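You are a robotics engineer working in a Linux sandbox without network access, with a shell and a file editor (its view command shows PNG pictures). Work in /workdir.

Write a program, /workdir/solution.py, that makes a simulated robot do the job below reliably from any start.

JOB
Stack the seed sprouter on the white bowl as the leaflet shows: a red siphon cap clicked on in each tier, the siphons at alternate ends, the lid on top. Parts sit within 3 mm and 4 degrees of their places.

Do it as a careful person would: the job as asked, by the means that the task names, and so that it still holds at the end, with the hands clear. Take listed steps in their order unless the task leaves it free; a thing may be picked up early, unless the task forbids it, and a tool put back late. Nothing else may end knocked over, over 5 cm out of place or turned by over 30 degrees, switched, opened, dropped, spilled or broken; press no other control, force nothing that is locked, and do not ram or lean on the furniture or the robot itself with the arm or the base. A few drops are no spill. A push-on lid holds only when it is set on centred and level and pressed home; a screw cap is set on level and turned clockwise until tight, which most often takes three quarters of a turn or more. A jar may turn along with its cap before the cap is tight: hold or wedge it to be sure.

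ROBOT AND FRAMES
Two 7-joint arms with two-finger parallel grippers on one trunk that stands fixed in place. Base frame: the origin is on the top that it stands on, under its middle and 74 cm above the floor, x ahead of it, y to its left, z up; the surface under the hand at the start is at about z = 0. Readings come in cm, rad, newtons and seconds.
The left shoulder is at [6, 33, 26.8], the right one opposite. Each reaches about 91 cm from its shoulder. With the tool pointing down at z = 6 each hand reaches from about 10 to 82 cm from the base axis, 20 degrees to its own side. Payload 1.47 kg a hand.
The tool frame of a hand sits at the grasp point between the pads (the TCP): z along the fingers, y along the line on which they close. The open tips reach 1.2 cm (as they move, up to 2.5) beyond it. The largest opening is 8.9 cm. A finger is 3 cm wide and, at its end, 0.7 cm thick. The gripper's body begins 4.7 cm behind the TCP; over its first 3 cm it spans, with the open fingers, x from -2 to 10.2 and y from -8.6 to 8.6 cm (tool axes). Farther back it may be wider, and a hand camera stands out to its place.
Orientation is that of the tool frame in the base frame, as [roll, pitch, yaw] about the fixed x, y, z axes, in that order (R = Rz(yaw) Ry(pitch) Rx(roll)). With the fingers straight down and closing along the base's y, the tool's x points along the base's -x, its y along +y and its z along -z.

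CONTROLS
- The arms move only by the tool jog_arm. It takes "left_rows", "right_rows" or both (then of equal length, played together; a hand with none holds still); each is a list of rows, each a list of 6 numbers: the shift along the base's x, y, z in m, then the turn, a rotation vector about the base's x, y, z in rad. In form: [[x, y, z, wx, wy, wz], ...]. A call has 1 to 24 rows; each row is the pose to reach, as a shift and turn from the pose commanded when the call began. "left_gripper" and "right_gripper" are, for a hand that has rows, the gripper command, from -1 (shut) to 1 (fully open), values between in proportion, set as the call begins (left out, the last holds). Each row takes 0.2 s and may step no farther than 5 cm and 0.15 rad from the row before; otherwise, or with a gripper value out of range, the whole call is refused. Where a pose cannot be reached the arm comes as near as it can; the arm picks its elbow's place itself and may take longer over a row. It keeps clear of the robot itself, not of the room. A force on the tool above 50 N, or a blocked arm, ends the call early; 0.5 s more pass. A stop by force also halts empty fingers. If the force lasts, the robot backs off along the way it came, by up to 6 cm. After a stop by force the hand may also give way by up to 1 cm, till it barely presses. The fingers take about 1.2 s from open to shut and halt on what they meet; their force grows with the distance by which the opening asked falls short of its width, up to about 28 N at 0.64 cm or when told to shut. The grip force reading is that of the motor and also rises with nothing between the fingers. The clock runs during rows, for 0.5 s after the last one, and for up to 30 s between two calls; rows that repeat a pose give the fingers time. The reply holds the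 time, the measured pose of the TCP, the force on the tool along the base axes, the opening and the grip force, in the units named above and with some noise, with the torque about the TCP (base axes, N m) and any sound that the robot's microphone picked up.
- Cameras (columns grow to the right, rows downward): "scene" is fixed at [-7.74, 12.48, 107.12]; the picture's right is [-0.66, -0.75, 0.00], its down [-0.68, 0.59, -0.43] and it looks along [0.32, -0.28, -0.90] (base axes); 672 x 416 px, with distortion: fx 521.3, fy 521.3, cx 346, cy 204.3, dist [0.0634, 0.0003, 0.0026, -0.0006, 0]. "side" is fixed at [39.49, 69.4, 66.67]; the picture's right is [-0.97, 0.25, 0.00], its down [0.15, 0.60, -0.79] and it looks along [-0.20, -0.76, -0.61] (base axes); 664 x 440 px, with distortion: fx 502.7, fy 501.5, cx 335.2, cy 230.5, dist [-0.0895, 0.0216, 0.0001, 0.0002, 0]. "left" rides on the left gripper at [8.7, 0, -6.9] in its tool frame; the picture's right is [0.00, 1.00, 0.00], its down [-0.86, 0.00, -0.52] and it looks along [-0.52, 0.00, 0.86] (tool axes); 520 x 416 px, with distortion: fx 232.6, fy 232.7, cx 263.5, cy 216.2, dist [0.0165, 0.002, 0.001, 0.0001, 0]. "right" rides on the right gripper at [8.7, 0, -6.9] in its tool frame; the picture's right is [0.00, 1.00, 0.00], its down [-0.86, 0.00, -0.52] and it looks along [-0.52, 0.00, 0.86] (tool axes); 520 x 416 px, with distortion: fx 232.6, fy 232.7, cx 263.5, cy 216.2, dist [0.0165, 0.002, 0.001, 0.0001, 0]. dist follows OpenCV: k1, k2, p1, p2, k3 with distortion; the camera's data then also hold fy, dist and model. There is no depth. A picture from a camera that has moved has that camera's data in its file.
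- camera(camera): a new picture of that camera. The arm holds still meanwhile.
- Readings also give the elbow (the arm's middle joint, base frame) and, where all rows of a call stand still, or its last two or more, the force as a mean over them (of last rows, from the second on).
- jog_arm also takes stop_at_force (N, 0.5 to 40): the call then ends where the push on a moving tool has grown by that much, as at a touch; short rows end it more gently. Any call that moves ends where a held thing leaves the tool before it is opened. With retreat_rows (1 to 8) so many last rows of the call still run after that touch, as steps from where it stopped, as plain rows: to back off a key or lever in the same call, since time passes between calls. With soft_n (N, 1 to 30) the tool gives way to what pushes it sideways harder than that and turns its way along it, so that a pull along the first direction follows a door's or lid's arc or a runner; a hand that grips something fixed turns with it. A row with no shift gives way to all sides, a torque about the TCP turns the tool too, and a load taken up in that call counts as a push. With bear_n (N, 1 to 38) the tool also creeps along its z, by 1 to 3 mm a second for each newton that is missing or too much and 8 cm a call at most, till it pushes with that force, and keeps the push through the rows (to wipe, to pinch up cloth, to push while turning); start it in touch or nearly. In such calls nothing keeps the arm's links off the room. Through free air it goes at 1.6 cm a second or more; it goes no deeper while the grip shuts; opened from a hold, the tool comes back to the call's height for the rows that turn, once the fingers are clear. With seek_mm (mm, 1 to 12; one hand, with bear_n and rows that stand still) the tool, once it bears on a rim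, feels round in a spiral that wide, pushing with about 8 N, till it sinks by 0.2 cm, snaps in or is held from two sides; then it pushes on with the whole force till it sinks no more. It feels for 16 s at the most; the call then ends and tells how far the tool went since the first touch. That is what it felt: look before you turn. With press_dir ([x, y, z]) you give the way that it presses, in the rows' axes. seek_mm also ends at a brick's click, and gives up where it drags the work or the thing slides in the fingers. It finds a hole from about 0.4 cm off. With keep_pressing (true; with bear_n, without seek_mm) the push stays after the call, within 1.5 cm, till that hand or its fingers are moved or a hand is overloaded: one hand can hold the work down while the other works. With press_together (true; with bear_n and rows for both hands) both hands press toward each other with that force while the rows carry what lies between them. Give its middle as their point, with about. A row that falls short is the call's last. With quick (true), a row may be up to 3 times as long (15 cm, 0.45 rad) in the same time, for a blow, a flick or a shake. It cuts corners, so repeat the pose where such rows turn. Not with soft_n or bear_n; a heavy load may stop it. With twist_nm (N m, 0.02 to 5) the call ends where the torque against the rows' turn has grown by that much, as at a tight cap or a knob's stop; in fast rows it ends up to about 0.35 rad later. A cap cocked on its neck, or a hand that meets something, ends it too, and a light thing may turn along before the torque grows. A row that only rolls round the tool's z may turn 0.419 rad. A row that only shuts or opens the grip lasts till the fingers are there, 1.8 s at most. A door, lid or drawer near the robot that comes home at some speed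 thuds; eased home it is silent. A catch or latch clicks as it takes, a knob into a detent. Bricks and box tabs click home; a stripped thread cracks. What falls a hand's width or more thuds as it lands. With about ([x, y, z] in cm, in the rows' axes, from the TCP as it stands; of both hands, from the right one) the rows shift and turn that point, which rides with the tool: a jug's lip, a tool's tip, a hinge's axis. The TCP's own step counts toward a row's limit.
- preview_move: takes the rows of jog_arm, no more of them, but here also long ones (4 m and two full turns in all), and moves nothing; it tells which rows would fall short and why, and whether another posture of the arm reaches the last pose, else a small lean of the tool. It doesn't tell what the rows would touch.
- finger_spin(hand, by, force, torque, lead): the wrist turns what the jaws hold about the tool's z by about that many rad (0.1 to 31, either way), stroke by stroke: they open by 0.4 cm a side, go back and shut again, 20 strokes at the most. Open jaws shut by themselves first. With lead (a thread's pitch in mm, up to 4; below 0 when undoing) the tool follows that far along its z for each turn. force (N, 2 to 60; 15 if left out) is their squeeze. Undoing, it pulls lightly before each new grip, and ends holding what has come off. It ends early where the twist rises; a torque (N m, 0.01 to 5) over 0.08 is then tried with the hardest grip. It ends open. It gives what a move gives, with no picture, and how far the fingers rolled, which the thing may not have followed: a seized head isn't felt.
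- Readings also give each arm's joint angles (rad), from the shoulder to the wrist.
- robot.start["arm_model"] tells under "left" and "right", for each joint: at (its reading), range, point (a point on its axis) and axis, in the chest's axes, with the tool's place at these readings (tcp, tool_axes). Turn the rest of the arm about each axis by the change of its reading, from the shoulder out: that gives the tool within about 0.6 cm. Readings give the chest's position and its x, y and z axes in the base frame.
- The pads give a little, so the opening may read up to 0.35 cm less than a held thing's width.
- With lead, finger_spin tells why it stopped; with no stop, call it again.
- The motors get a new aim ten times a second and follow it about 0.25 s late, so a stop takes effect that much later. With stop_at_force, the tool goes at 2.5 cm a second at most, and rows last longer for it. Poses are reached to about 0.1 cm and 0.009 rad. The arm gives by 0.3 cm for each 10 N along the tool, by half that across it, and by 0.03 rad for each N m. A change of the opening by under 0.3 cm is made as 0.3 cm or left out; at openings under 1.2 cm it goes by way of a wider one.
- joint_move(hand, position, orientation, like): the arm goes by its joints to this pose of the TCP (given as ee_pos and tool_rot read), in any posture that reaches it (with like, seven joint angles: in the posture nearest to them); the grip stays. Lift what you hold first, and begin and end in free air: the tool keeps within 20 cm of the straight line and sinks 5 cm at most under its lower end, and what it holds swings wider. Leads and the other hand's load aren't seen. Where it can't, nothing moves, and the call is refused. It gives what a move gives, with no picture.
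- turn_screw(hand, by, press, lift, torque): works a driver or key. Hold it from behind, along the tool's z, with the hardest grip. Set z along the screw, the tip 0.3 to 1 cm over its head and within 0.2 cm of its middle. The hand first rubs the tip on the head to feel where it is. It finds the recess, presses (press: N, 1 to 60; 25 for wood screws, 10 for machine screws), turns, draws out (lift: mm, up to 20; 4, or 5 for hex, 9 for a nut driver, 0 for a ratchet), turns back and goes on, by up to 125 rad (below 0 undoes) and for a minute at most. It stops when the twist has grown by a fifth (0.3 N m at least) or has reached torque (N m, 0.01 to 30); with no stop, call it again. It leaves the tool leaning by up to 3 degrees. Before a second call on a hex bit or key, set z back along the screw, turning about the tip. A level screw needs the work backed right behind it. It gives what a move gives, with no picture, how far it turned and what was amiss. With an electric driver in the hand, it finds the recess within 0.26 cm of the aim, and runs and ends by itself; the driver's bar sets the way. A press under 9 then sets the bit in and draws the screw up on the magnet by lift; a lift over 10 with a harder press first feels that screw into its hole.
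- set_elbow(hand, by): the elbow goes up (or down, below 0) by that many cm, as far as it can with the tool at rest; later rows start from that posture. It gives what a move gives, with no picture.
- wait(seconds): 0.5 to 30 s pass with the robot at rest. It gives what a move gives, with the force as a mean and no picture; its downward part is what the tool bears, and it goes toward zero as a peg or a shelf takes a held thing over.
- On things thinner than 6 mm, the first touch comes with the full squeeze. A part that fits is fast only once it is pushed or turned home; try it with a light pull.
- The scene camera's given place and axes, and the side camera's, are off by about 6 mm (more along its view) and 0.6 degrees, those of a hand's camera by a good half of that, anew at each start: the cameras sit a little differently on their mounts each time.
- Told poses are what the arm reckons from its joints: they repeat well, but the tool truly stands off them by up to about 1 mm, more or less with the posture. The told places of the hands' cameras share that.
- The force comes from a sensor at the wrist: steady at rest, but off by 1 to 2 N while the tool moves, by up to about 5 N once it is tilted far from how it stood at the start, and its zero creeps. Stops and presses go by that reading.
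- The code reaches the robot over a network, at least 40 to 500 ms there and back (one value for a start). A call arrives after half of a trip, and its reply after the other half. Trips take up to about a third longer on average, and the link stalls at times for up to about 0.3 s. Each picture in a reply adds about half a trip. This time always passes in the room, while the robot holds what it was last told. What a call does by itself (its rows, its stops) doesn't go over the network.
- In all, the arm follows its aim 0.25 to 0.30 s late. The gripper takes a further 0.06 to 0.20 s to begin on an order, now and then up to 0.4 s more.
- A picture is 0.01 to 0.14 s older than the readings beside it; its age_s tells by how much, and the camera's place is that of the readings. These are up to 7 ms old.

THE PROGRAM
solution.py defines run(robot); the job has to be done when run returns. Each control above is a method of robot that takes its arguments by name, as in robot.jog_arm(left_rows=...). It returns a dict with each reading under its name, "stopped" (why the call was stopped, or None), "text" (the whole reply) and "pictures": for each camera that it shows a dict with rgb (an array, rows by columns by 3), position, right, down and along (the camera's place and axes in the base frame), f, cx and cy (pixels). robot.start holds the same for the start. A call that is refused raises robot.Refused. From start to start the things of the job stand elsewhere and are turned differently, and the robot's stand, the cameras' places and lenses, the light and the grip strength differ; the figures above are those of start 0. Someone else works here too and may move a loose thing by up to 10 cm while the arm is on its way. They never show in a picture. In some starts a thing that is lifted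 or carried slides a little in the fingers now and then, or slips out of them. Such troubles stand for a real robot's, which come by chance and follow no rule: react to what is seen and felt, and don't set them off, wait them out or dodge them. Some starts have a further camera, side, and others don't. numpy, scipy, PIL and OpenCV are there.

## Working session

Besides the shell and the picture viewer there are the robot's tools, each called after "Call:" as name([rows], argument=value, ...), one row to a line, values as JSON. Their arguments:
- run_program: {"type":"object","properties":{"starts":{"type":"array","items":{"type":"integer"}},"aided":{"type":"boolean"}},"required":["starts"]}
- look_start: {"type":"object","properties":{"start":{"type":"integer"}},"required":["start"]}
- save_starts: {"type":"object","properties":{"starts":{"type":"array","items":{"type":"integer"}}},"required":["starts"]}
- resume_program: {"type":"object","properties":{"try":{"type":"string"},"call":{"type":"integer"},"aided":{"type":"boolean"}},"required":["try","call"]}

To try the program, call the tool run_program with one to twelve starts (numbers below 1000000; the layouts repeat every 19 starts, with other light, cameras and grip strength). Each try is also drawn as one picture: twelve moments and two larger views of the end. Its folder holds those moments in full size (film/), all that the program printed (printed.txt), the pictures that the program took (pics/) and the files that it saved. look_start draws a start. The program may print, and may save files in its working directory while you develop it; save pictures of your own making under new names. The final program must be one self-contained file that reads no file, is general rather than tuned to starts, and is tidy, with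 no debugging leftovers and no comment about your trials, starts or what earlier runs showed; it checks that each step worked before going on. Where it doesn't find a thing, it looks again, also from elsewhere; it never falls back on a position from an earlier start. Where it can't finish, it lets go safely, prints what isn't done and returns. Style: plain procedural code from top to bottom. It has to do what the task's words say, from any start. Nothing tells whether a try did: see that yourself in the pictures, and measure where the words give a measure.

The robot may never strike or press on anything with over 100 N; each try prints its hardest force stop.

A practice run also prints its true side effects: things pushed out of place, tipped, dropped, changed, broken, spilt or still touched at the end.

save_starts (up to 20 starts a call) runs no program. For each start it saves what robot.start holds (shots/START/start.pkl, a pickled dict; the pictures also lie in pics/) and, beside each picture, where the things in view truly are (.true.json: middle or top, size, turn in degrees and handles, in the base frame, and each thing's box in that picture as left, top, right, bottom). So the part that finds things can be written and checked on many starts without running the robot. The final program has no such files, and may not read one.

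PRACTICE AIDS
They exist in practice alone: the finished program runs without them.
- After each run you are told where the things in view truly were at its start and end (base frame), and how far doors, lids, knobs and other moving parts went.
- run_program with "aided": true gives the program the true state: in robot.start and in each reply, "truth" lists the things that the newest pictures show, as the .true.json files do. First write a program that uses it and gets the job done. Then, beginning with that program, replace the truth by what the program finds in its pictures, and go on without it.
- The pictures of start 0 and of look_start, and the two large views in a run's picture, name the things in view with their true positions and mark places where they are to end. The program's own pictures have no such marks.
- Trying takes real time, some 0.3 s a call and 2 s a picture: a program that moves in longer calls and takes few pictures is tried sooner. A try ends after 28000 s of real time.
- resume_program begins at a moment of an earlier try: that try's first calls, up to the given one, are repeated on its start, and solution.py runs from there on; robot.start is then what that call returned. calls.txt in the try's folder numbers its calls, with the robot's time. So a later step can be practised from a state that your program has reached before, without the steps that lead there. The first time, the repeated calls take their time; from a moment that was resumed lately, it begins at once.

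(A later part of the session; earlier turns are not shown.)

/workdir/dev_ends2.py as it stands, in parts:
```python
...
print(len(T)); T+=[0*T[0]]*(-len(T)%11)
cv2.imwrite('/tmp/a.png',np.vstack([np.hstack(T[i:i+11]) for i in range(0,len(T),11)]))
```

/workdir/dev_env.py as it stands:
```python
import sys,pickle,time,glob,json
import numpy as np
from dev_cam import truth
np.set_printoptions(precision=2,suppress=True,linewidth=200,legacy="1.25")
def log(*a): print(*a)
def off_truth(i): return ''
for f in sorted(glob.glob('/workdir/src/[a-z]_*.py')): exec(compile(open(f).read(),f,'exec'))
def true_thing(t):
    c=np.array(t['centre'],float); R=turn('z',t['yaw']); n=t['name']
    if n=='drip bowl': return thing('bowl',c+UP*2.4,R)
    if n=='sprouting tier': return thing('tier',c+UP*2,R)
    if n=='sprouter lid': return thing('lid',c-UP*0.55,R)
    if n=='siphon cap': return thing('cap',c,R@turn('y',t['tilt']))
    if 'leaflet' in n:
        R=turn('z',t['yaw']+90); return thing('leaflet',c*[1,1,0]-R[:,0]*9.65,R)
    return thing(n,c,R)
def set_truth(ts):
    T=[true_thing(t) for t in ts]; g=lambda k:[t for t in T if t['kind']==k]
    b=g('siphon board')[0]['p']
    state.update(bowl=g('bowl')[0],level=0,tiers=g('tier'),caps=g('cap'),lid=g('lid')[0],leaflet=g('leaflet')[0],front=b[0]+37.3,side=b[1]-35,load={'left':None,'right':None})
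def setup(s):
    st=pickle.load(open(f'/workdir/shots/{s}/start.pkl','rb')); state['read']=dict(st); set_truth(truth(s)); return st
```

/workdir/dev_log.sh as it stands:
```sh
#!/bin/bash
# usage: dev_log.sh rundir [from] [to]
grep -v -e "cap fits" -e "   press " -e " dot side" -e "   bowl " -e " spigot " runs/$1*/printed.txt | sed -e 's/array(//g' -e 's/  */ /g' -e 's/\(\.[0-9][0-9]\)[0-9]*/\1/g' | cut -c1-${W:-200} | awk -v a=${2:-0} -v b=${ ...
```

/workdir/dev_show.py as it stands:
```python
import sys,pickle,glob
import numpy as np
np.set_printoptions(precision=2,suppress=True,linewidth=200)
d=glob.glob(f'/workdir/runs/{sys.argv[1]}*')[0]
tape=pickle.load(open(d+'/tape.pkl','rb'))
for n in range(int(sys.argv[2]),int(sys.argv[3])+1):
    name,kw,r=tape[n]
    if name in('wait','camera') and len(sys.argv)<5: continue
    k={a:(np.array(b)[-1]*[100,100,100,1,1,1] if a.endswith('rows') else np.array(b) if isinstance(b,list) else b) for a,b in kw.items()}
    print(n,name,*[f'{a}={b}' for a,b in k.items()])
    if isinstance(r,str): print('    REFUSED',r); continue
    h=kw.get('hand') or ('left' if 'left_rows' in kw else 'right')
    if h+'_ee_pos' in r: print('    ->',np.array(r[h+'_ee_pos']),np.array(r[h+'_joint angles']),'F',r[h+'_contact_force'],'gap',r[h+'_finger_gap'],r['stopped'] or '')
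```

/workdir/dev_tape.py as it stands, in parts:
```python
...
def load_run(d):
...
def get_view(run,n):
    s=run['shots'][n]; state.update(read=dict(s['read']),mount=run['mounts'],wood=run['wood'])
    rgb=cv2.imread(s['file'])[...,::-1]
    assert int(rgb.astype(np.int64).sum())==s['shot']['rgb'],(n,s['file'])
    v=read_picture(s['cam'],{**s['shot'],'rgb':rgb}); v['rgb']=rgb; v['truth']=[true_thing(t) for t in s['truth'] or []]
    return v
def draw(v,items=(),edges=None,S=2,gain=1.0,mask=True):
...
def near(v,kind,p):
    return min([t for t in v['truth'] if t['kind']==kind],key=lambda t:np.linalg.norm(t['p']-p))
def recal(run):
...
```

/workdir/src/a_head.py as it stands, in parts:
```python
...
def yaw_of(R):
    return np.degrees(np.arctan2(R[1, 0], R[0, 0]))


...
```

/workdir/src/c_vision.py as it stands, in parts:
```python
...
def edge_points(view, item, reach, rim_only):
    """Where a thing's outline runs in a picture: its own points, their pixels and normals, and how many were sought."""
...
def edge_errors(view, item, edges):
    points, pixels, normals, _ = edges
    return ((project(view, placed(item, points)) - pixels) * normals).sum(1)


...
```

```bash
cd /workdir && W=230 ./dev_log.sh 017_start12 | grep -v -e "cap \[" -e " end " -e "lowered"; grep -h "on stack" runs/01[57]*/printed.txt | cut -c1-170
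```

```text
[0 0s] STEP get_ready 0 level 0
[8 13s] leaflet 0.97 [46.5 0. 0. ] 0.0
[8 13s] survey ('lid', [ 35.2, -30.9, 1.8]), 0.99) ('tier', [ 35.2, -15.7, 4.9]), 0.88) ('tier', [39.6, 31.9, 4.9]), 0.87) ('tier', [34.8, 16.3, 4.9]), 0.87) ('tier', [ 35.2, -30.5, 4.9]), 0.5) ('tier', [32.8, 1.5, 4.9]), 0.4) cap
[27 43s] mount right [ 0.09 0.28 -0.31] [-0.01 -0.18 0. ] bias 0.12 [0.07 0.11 0.07 0.11 0.07 0.08] [32.57 0.09 4.78] arm 0.03
[48 76s] mount left [ 0.18 -0.13 0.16] [-0.09 0.3 -0.17] bias 0.05 [0.12 0.07 0.06 0.06 0.1 0.08] [32.6 0.11 4.81] arm 0.03
[48 76s] dot 4.0
[48 76s] STEP stack_tier 0 level 0
[53 87s] tier [ 35.16 -16.02 4.82] 172.65 tilt 0.13 shift [-0.04 -0.32 -0.08] found 1.0 0.03 ERR [-0.04 -0.03 -0.08] yaw -0 tilt 0
[53 87s] grip ('right', 0.28, [ 0. , -4.86, 0.45]), [ 0.63, -0.14, -0. , 2.57, -0. , 0.72, -2.38]))
[57 92s] tier [ 34.96 -15.92 4.88] 172.78 tilt 0.89 shift [-0.2 0.11 0.06] found 0.86 0.03 ERR [-0.21 0.08 -0.02] yaw -0 tilt 0
[63 104s] shut 0.28 [0.4 0.1 0.5] [-0. -4.86 0.46]
[68 110s] stack [32.55 0.12 4.76] 150.33 shift [-0.05 0.01 -0.05] found 1.0 0.03 tilt 0.08 ERR [-0.05 0.02 -0.04] yaw 0 tilt 0
[74 117s] in hand [-0.18 -4.83 0.5 ] shift [-0.17 0.03 0.04] turn [-0.05 0.89 0.21] found 0.97 0.09 ERR [-0.03 0.04 -0.06] yaw 0 tilt 1
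[79 124s] nest -0.03 [0.0, -0.07, -0.01]
[85 132s] on stack tier [-0.04 0.02 -0.03] yaw -0.07 tilt 0.31 found 0.93 0.04 ERR [-0.03 -0.03 -0.07] yaw 0 tilt 0
[85 132s] STEP fit_siphon 0 level 1
[91 140s] cap plan ('left', 1.36, None, [0. , 0. , 2.3]), [ 0., 0., -1.]), [ 1.26, 0.39, 0. , 1.92, -0. , 0.83, 1.26]))
[98 153s] cap from hover [-0.06 0.08 -0. ] found 1.0 ERR [-0.04 -0.02 -0.09] yaw 0 tilt 0
[104 165s] shut 0.0 [ 0.3 -0.1 0.1] [0.05 0. 2.34]
[111 174s] stack [32.58 0.09 8.19] 150.01 shift [0.01 0.01 0.06] found 0.98 0.02 tilt 0.03 ERR [-0.02 -0.01 -0.01] yaw 0 tilt 0
[117 183s] survey ('lid', [ 34.8, -30.9, 1.8]), 0.99) ('tier', [39.6, 31.5, 4.9]), 0.87) ('tier', [34.8, 15.9, 4.9]), 0.87) ('tier', [ 34.8, -29.3, 4.9]), 0.5) ('tier', [33.2, 1.9, 4.9]), 0.43) ('tier', [ 6. , -32.5, 4.9]), 0.41) 
[117 183s] STEP fit_siphon 1 level 1
[124 192s] cap plan ('left', 0.51, None, [0. , 0. , 2.3]), [ 0., 0., -1.]), [ 1.08, 0.41, 0. , 1.89, -0. , 0.84, 0.82]))
[128 198s] cap from hover [-0.04 0.01 -0.01] found 1.0 ERR [-0.02 0.03 -0.09] yaw 0 tilt 0
[131 206s] shut 1.68 [ 0.2 -0.2 -0.1] [-0.02 -0. 2.25]
[136 213s] stack [32.57 0.07 8.19] 150.07 shift [-0. -0.02 0. ] found 0.99 0.02 tilt 0.01 ERR [-0.03 -0.03 -0.01] yaw 0 tilt 0
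[142 220s] cap in hand [-0.05 0.01 -0.04] found 1.0 ERR [ 0.01 -0. -0.09] yaw 0 tilt 1
[148 230s] cap touch [-0.04 -0.03 0.05] [0. 0.4 0. ]
[154 237s] stack [32.57 0.06 8.22] 150.21 shift [-0. -0.01 0.02] found 1.0 0.02 tilt 0.03 ERR [-0.03 -0.04 0.02] yaw 0 tilt 0
[154 237s] cap in tier [ 4.62 0.03 -1.8 ] 3.07
[167 255s] HEARD ['heard: snap'] snap
[173 265s] stack [32.52 0.07 8.22] 150.25 shift [-0.05 0.01 0.01] found 1.0 0.02 tilt 0.04 ERR [ 0.02 -0.03 0.02] yaw 0 tilt 0
[173 265s] cap in tier [ 4.83 0.01 -1.8 ] 2.15
[173 265s] STEP stack_tier 0 level 1
[176 270s] tier [34.98 16.11 4.9 ] 176.39 tilt 0.08 shift [0.18 0.21 0. ] found 0.98 0.03 ERR [-0.02 0.01 0. ] yaw 179 tilt 0
[176 270s] grip ('left', 0.85, [ 0. , -4.86, 0.45]), [ 0.65, -0.18, 0. , 2.6 , 0. , 0.72, 0.59]))
[180 276s] tier [34.96 16.11 4.92] -3.68 tilt 0.08 shift [-0.02 -0. 0.01] found 0.99 0.03 ERR [-0.04 0.01 0.02] yaw -1 tilt 0
[183 285s] shut 0.28 [ 0.2 0.4 -0.6] [-0.04 -4.86 0.48]
[188 291s] stack [32.53 0.06 8.19] 150.27 shift [ 0.02 -0.01 -0.04] found 1.0 0.03 tilt 0.01 ERR [ 0.03 -0.04 -0.01] yaw 0 tilt 0
[194 298s] in hand [-0.03 -4.82 0.48] shift [ 0.01 0.04 -0. ] turn [ 0.07 -0.03 0.1 ] found 0.95 0.09 ERR [-0.03 -0.05 0.01] yaw 0 tilt 0
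[198 305s] nest 0.03 [-0.06, -0.09, 0.02]
[204 313s] on stack tier [0.06 0.04 0. ] yaw -0.14 tilt 0.17 found 1.0 0.03 ERR [ 0.01 -0.02 -0.01] yaw 0 tilt 0
[204 313s] STEP fit_siphon 0 level 2
[210 321s] cap plan ('left', 0.64, None, [0. , 0. , 2.3]), [ 0., 0., -1.]), [ 1.29, 0.57, 0. , 1.65, -0. , 0.93, 1.29]))
[214 327s] cap from hover [-0.02 0.04 -0.01] found 0.98 ERR [-0.06 -0. -0.08] yaw 0 tilt 0
[217 335s] shut 1.68 [ 0.3 0.2 -0.7] [-0.05 -0. 2.34]
[222 341s] stack [32.61 0.04 11.59] -29.91 shift [ 0.01 -0.03 0. ] found 1.0 0.02 tilt 0.03 ERR [ 0.01 -0.06 -0.01] yaw 0 tilt 0
[228 348s] cap in hand [-0.04 0.01 -0.03] found 1.0 ERR [-0.11 0.01 -0.13] yaw 0 tilt 0
[234 358s] cap touch [ 0.01 -0.04 0.06] [ 0.1 0.6 -0.1]
[240 366s] stack [32.75 -0.06 11.6 ] -29.98 shift [ 0.14 -0.1 0.01] found 1.0 0.02 tilt 0.04 ERR [ 0.05 -0.06 0. ] yaw 0 tilt 0
[240 366s] cap in tier [ 4.86 0. -1.8 ] 2.72
[249 379s] HEARD ['heard: snap'] snap
[255 389s] stack [32.71 -0.04 11.62] -30.06 shift [-0.04 0.02 0.02] found 1.0 0.02 tilt 0.02 ERR [ 0.01 -0.04 0.02] yaw -0 tilt 0
[255 389s] cap in tier [ 4.87 0.01 -1.8 ] 2.59
[255 389s] STEP stack_tier 0 level 2
[258 394s] tier [39.1 31.58 4.86] 88.23 tilt 0.14 shift [-0.5 0.08 -0.04] found 0.94 0.03 ERR [-0.01 -0.03 -0.04] yaw -180 tilt 0
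[258 394s] grip ('left', 0.43, [-0. , 4.86, 0.45]), [ 0.04, -0.47, -0. , 2.85, 0. , 0.76, 1.58]))
[262 399s] tier [39.14 31.84 4.97] -92.2 tilt 0.93 shift [0.05 0.27 0.11] found 0.85 0.03 ERR [0.02 0.22 0.07] yaw -0 tilt 0
[267 410s] shut 0.28 [ 0.5 0.8 -0.9] [0.01 4.86 0.47]
[273 417s] stack [32.72 -0.09 11.61] -29.99 shift [ 0.01 -0.05 -0.01] found 1.0 0.03 tilt 0.05 ERR [ 0.01 -0.09 0.01] yaw 0 tilt 0
[276 421s] in hand [0.54 4.91 0.61] shift [0.53 0.05 0.14] turn [-0.05 0.74 0.15] found 0.59 0.1 ERR [ 0.63 -0.44 -0.05] yaw -0 tilt 1
[287 443s] on stack tier [ 0.03 -0.06 -3.35] yaw 0.01 tilt 0.34 found 1.0 0.04 ERR [ 0.03 -0.01 0.06] yaw -180 tilt 0
[287 443s] stack [32.73 -0.01 11.6 ] -29.97 shift [ 0.01 0.07 -0. ] found 1.0 0.03 tilt 0.02 ERR [ 0.03 -0.01 0. ] yaw 0 tilt 0
[293 450s] survey ('lid', [ 34.8, -30.9, 1.8]), 0.99) ('tier', [34.8, 15.9, 4.9]), 0.88) ('tier', [ 34.8, -29.3, 4.9]), 0.48) ('tier', [33.2, 1.9, 4.9]), 0.42) ('tier', [ 6. , -32.5, 4.9]), 0.41) ('tier', [ 50.4, -16.1, 4.9]), 0.3
[293 450s] STEP stack_tier 1 level 2
[297 458s] tier [34.66 16.19 4.93] 176.25 tilt 0.17 shift [-0.14 0.29 0.03] found 0.99 0.03 ERR [-0.03 -0.01 0.03] yaw 0 tilt 0
[297 458s] grip ('left', 0.84, [0. , 4.86, 0.45]), [ 0.39, -0.35, 0. , 2.75, -0. , 0.73, 0.33]))
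[301 466s] tier [34.67 16.13 4.89] 176.18 tilt 0.23 shift [ 0.01 -0.06 -0.03] found 0.98 0.03 ERR [-0.03 -0.06 -0.01] yaw 0 tilt 0
[307 477s] shut 0.28 [ 0.2 0.6 -0.7] [-0.04 4.86 0.46]
[314 486s] stack [32.74 -0.08 11.62] -29.93 shift [ 0.01 -0.07 0.02] found 1.0 0.03 tilt 0.05 ERR [ 0.03 -0.08 0.02] yaw 0 tilt 0
[320 494s] in hand [-0.09 4.9 0.48] shift [-0.04 0.04 0.03] turn [-0.06 -0.24 0.21] found 0.84 0.09 ERR [-0.07 -0.05 0.03] yaw 0 tilt 1
[324 501s] nest -0.04 [0.0, 0.12, 0.01]
[330 509s] on stack tier [-0.04 -0.02 -0.02] yaw 0.02 tilt 0.08 found 1.0 0.04 ERR [-0.01 0.02 -0. ] yaw 0 tilt 0
[330 509s] STEP fit_siphon 0 level 3
[340 526s] cap plan ('left', 7.21, -15, [ 0. , -0. , 2.15]), [-0.69, -0. , 0.72]), [1.15, 0.56, 0.16, 1.73, 0.21, 0.75, 1.92]))
[344 532s] cap from hover [-0.02 -0.06 0. ] found 0.94 ERR [ 0. -0.01 0.05] yaw 0 tilt 121
[349 543s] shut 1.56 [ 0.4 0.4 -0.6] [ 0.09 -0. 2.55]
[355 555s] set down -0.05 1.56
[370 577s] cap plan ('left', 2.18, 60, [-0.1 , 0. , 2.65]), [ 0.87, -0. , -0.5 ]), [ 1.4 , 0.56, -0.22, 1.74, -0.49, 0.98, -1.15]))
[374 583s] cap from hover [-0.03 -0. -0.02] found 1.0 ERR [0.02 0.07 0.02] yaw 0 tilt 90
[379 593s] shut 1.68 [ 0.2 1. -0.2] [-0.04 0. 2.7 ]
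[386 609s] set down 0.01 1.68
[397 624s] cap plan ('left', 0.59, None, [0. , 0. , 2.3]), [ 0., 0., -1.]), [ 0.03, -0.24, -0. , 2.71, -0. , 0.67, -1.8 ]))
[401 629s] cap from hover [-0.03 0.02 -0.01] found 1.0 ERR [ 0.02 -0. -0.04] yaw 0 tilt 0
[407 640s] shut 1.68 [ 0.7 0.6 -0.6] [-0.01 0. 2.32]
[412 648s] stack [32.8 -0.11 15. ] 150.12 shift [ 0.02 -0.02 0. ] found 1.0 0.02 tilt 0.02 ERR [ 0. -0.01 0. ] yaw 0 tilt 0
[418 654s] cap in hand [-0.05 0.01 -0.04] found 1.0 ERR [-0.07 0.03 -0.08] yaw 0 tilt 0
[423 663s] cap touch [-0.02 0.04 0.09] [0.4 0.6 0.2]
[429 670s] stack [32.78 -0.07 15.01] 149.97 shift [-0.02 0.03 0.01] found 1.0 0.02 tilt 0.04 ERR [-0.02 -0.07 0.01] yaw -0 tilt 0
[429 670s] cap in tier [ 4.58 -0.02 -1.8 ] 3.18
[440 685s] HEARD ['heard: snap'] snap
[446 696s] stack [32.76 -0.03 14.99] 150.0 shift [-0.02 0.04 -0.02] found 1.0 0.02 tilt 0.01 ERR [-0.04 -0.03 -0.01] yaw -0 tilt 0
[446 696s] cap in tier [ 4.81 0.01 -1.8 ] 2.42
[446 696s] STEP close_lid 0 level 3
[451 705s] lid [ 34.87 -30.99 1.74] 0.1 tilt 0.5 shift [ 0.07 -0.09 -0.06] found 1.0 0.04 ERR [-0.03 0.02 -0.11] yaw 0 tilt 0
[451 705s] grip ('right', 0.47, [-0. , 0. , 2.85]), [ 0.07, -0.42, 0. , 2.84, -0.01, 0.73, -1.49]))
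[455 711s] lid [ 34.9 -31. 1.77] 0.07 tilt 0.49 shift [ 0.03 -0.01 0.03] found 1.0 0.04 ERR [ 0. 0. -0.08] yaw 0 tilt 0
[461 722s] shut 2.36 [-0.2 -0.6 0.4] [ 0.01 -0. 2.84]
[466 729s] stack [32.83 -0.09 14.93] 150.18 shift [ 0.06 -0.05 -0.06] found 1.0 0.03 tilt 0.02 ERR [ 0.03 -0.09 -0.07] yaw 0 tilt 0
[472 737s] in hand [-0. 0.02 2.88] shift [-0.01 0.02 0.04] turn [ 0.01 -0.33 0.02] found 0.93 0.04 ERR [ 0.02 -0.07 -0.08] yaw 0 tilt 0
[474 742s] nest -0.0 [0.03, -0.06, 0.03]
[480 750s] on stack lid [-0.06 -0.01 0.04] yaw 0.04 tilt 0.66 found 0.87 0.04 ERR [-0.02 0.01 -0.08] yaw -180 tilt 0
The sprouter is stacked.
cpu 14.8
[80 129s]   on stack tier [-0.02  0.05 -0.02] yaw 0.42 tilt 0.53 found 1.0 0.04 ERR [ 0.07 -0.06 -0.1 ] yaw 0 tilt 0
[238 390s]   on stack tier [ 0.03 -0.03 -0.  ] yaw 0.15 tilt 0.15 found 1.0 0.04 ERR [-0.14 -0.01 -0.08] yaw -0 tilt 0
[328 523s]   on stack tier [ 0.05  0.01 -0.05] yaw -0.21 tilt 0.04 found 1.0 0.04 ERR [-0.15  0.01 -0.09] yaw -0 tilt 0
[521 803s]   on stack lid [-0.12  0.12 -0.  ] yaw -0.31 tilt 0.33 found 0.95 0.06 ERR [ 0.07 -0.06 -0.19] yaw -0 tilt 0
[83 114s]   on stack tier [-0.04  0.01 -0.01] yaw 0.29 tilt 0.48 found 0.94 0.04 ERR [-0.   -0.05 -0.05] yaw -0 tilt 0
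[243 336s]   on stack tier [ 0.08  0.02 -0.  ] yaw 0.06 tilt 0.33 found 1.0 0.05 ERR [ 0.01  0.17 -0.1 ] yaw -0 tilt 0
[464 636s]   on stack tier [ 0.02 -0.03 -3.38] yaw -0.02 tilt 0.16 found 1.0 0.05 ERR [-0.03  0.16 -0.11] yaw -180 tilt 0
[507 690s]   on stack tier [-0.07  0.   -0.02] yaw 0.15 tilt 0.08 found 0.95 0.04 ERR [-0.01 -0.07 -0.08] yaw 0 tilt 0
[82 118s]   on stack tier [ 0.05 -0.01  0.16] yaw 0.14 tilt 0.23 found 1.0 0.04 ERR [-0.11  0.02 -0.1 ] yaw 0 tilt 0
[501 703s]   on stack tier [ 1.3   0.01 -3.21] yaw 0.1 tilt 0.47 found 0.64 0.09 ERR [1.22 0.26 0.05] yaw -180 tilt 0
[544 757s]   on stack tier [0.04 0.04 0.02] yaw -0.11 tilt 0.28 found 1.0 0.04 ERR [-0.03 -0.01 -0.08] yaw 0 tilt 0
[654 899s]   on stack tier [0.09 0.07 0.02] yaw -0.12 tilt 0.26 found 1.0 0.05 ERR [-0.1   0.03 -0.03] yaw 0 tilt 0
[80 112s]   on stack tier [-0.09 -0.   -0.04] yaw 0.22 tilt 0.12 found 0.99 0.05 ERR [ 0.04  0.1  -0.07] yaw -0 tilt 0
[176 234s]   on stack tier [-0.01 -0.03  0.07] yaw -0.23 tilt 0.47 found 1.0 0.05 ERR [ 0.1  -0.1   0.12] yaw 0 tilt 0
[300 406s]   on stack tier [0.02 0.01 0.04] yaw -0.33 tilt 0.22 found 0.96 0.04 ERR [ 0.02 -0.09  0.05] yaw 0 tilt 0
[495 690s]   on stack lid [-0.04 -0.01  0.03] yaw -0.53 tilt 0.53 found 0.97 0.04 ERR [ 0.04  0.12 -0.15] yaw 180 tilt 0
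[85 121s]   on stack tier [ 0.03 -0.02  0.03] yaw -0.11 tilt 0.23 found 0.96 0.04 ERR [ 0.06 -0.    0.06] yaw -0 tilt 0
[180 254s]   on stack tier [ 0.02 -0.03  0.02] yaw 0.18 tilt 0.35 found 0.98 0.04 ERR [ 0.08 -0.02  0.02] yaw -0 tilt 0
[85 132s]   on stack tier [-0.04  0.02 -0.03] yaw -0.07 tilt 0.31 found 0.93 0.04 ERR [-0.03 -0.03 -0.07] yaw 0 tilt 0
[204 313s]   on stack tier [0.06 0.04 0.  ] yaw -0.14 tilt 0.17 found 1.0 0.03 ERR [ 0.01 -0.02 -0.01] yaw 0 tilt 0
[287 443s]   on stack tier [ 0.03 -0.06 -3.35] yaw 0.01 tilt 0.34 found 1.0 0.04 ERR [ 0.03 -0.01  0.06] yaw -180 tilt 0
[330 509s]   on stack tier [-0.04 -0.02 -0.02] yaw 0.02 tilt 0.08 found 1.0 0.04 ERR [-0.01  0.02 -0.  ] yaw 0 tilt 0
[480 750s]   on stack lid [-0.06 -0.01  0.04] yaw 0.04 tilt 0.66 found 0.87 0.04 ERR [-0.02  0.01 -0.08] yaw -180 tilt 0
[84 136s]   on stack tier [-0.11  0.01  0.  ] yaw 0.05 tilt 0.2 found 0.93 0.04 ERR [ 0.02  0.02 -0.02] yaw 0 tilt 0
[213 346s]   on stack tier [ 0.01 -0.02 -0.02] yaw -0.19 tilt 0.32 found 0.95 0.04 ERR [-0.03 -0.   -0.03] yaw 0 tilt 0
[365 598s]   on stack tier [ 0.03 -0.04  0.01] yaw -0.23 tilt 0.09 found 1.0 0.04 ERR [ 0.02  0.02 -0.01] yaw -0 tilt 0
[81 122s]   on stack tier [-0.   -0.04 -0.04] yaw 0.03 tilt 0.13 found 1.0 0.03 ERR [ 0.01  0.01 -0.05] yaw 0 tilt 0
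[208 312s]   on stack tier [ 0.06  0.04 -0.04] yaw 0.25 tilt 0.23 found 1.0 0.04 ERR [-0.    0.05 -0.06] yaw 0 tilt 0
[351 528s]   on stack tier [-0.09  0.02 -0.02] yaw 0.3 tilt 0.3 found 1.0 0.03 ERR [-0.01  0.01 -0.06] yaw -0 tilt 0
[96 131s]   on stack tier [ 0.05  0.03 -0.03] yaw -0.42 tilt 0.27 found 0.99 0.04 ERR [ 0.01 -0.   -0.04] yaw 0 tilt 0
[221 306s]   on stack tier [ 0.14 -0.06 -0.02] yaw -0.04 tilt 0.26 found 1.0 0.04 ERR [-0.16 -0.04 -0.05] yaw -0 tilt 0
[343 470s]   on stack tier [ 0.03 -0.03 -0.05] yaw 0.04 tilt 0.34 found 0.99 0.04 ERR [-0.11  0.11 -0.08] yaw -0 tilt 0
[82 119s]   on stack tier [-0.01  0.02 -0.  ] yaw 0.05 tilt 0.27 found 1.0 0.03 ERR [ 0.06 -0.03 -0.03] yaw 0 tilt 0
[217 306s]   on stack tier [ 0.   -0.05 -0.  ] yaw -0.0 tilt 0.1 found 1.0 0.04 ERR [-0.1  -0.04 -0.01] yaw 1 tilt 0
[375 524s]   on stack tier [0.1  0.05 0.02] yaw -0.05 tilt 0.31 found 1.0 0.04 ERR [-0.11 -0.08 -0.  ] yaw -0 tilt 0
```

```bash
cd /workdir && python dev_show.py 017_start12 226 238 | cut -c1-190; python - <<'E'
from dev_tape import *
run=recal(load_run('017_start12'))
ims=[]
for n,p in ((262,[39.1,31.6,4.9]),(276,[32.7,0,17]),(320,[32.7,0,17]),(57,[35,-16,4.9])):
    v=get_view(run,n); t=near(v,'tier',np.array(p)); print(n,t['p'],yaw_of(t['R']))
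    if n in(276,320): v={**v,'free':v['near']}
    e=edge_points(v,t,3,False); print(len(e[0]),e[3],np.percentile(edge_errors(v,t,e),[5,25,50,75,95]))
    ims.append(draw(v,[t],e,S=2,gain=1.2))
cv2.imwrite('/tmp/a.png',np.vstack([np.hstack(ims[:2]),np.hstack(ims[2:])]))
E
```

```text
226 jog_arm left_rows=[ 0.    0.04  0.   -0.   -0.01 -0.  ]
    -> [36.83 -2.28 15.99] [0.82 0.07 0.03 2.16 0.   0.9  0.46] F [0.2, 0.4, -1.0] gap 1.68 
229 jog_arm left_rows=[ 0.03 -0.11 -1.18  0.01  0.   -0.  ]
    -> [36.9  -2.46 14.89] [ 0.82  0.1   0.03  2.16 -0.    0.89  0.47] F [0.6, 0.1, -0.4] gap 1.68 
230 jog_arm left_rows=[-0.03  0.05 -0.06 -0.    0.   -0.  ]
    -> [36.83 -2.44 14.8 ] [ 0.82  0.1   0.03  2.16 -0.01  0.88  0.47] F [0.1, 0.1, -1.0] gap 1.68 
231 jog_arm left_rows=[ 0.04  0.03  0.03 -0.    0.   -0.  ]
    -> [36.9  -2.38 14.92] [0.82 0.1  0.03 2.16 0.01 0.89 0.45] F [0.4, 0.5, -0.7] gap 1.68 
232 jog_arm left_rows=[-0.03 -0.03 -1.39 -0.   -0.01  0.01] stop_at_force=3.5
    -> [36.85 -2.42 13.46] [ 0.82  0.12  0.03  2.18 -0.01  0.84  0.47] F [0.3, 0.3, -0.7] gap 1.68 
233 jog_arm left_rows=[ 0.02  0.01 -0.83 -0.    0.   -0.  ] stop_at_force=4.5
    -> [36.85 -2.38 12.63] [ 0.82  0.14  0.04  2.19 -0.01  0.82  0.47] F [0.3, 0.6, -0.3] gap 1.68 
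234 jog_arm left_rows=[ 0.02 -0.03 -1.2  -0.    0.   -0.  ] stop_at_force=3.5
    -> [36.88 -2.45 11.89] [ 0.82  0.15  0.04  2.19 -0.01  0.8   0.47] F [0.1, 0.6, -0.1] gap 1.68 stopped in row 8 (left hand): the force on the tool changed by as much as was asked; the co
235 jog_arm left_rows=[0. 0. 0. 0. 0. 0.] left_gripper=-0.2808988764044944
    -> [36.88 -2.44 11.89] [ 0.82  0.15  0.04  2.19 -0.01  0.8   0.47] F [0.1, 0.6, -0.6] gap 3.2 
236 jog_arm left_rows=[0.  0.  3.5 0.  0.  0. ]
    -> [36.88 -2.37 15.4 ] [0.81 0.09 0.04 2.15 0.   0.9  0.46] F [0.6, 0.6, -0.9] gap 3.2 
237 joint_move hand=left position=[30.31  1.36 19.71] like=[ 0.89 -0.2   0.03  2.35  0.01  1.    0.39] orientation=[ 3.14 -0.   -0.52]
    -> [30.26  1.34 19.77] [ 0.84 -0.21  0.08  2.35  0.02  0.99  0.38] F [0.0, 0.4, -0.7] gap 3.2 
238 jog_arm left_rows=[0. 0. 0. 0. 0. 0.] left_gripper=1.0
    -> [30.31  1.34 19.74] [ 0.84 -0.2   0.07  2.35  0.02  0.99  0.38] F [-0.1, 0.2, -0.8] gap 8.88 
   mount right [ 0.09  0.28 -0.31] [-0.02 -0.18  0.  ] bias 0.11662460765387467 [0.07 0.11 0.07 0.1  0.07 0.08] [32.57  0.09  4.78] arm 0.02571838973628939
   mount left [ 0.18 -0.13  0.16] [-0.08  0.29 -0.17] bias 0.04263407360571181 [0.12 0.07 0.06 0.06 0.1  0.08] [32.6   0.11  4.81] arm 0.03237412243214173
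262 [39.1 31.6  4.9] -92.0
154 164 [-1.72 -1.3  -0.75 -0.26  0.37]
276 [32.5  0.  17.5] 150.0
65 77 [-1.06  0.11  1.15  1.4   2.19]
320 [32.8 -0.1 17.5] 150.0
73 89 [-2.   -1.77 -0.88  0.93  1.37]
57 [ 35.2 -16.    4.9] 173.0
153 163 [-2.48 -1.55 -0.64  0.72  1.69]
```

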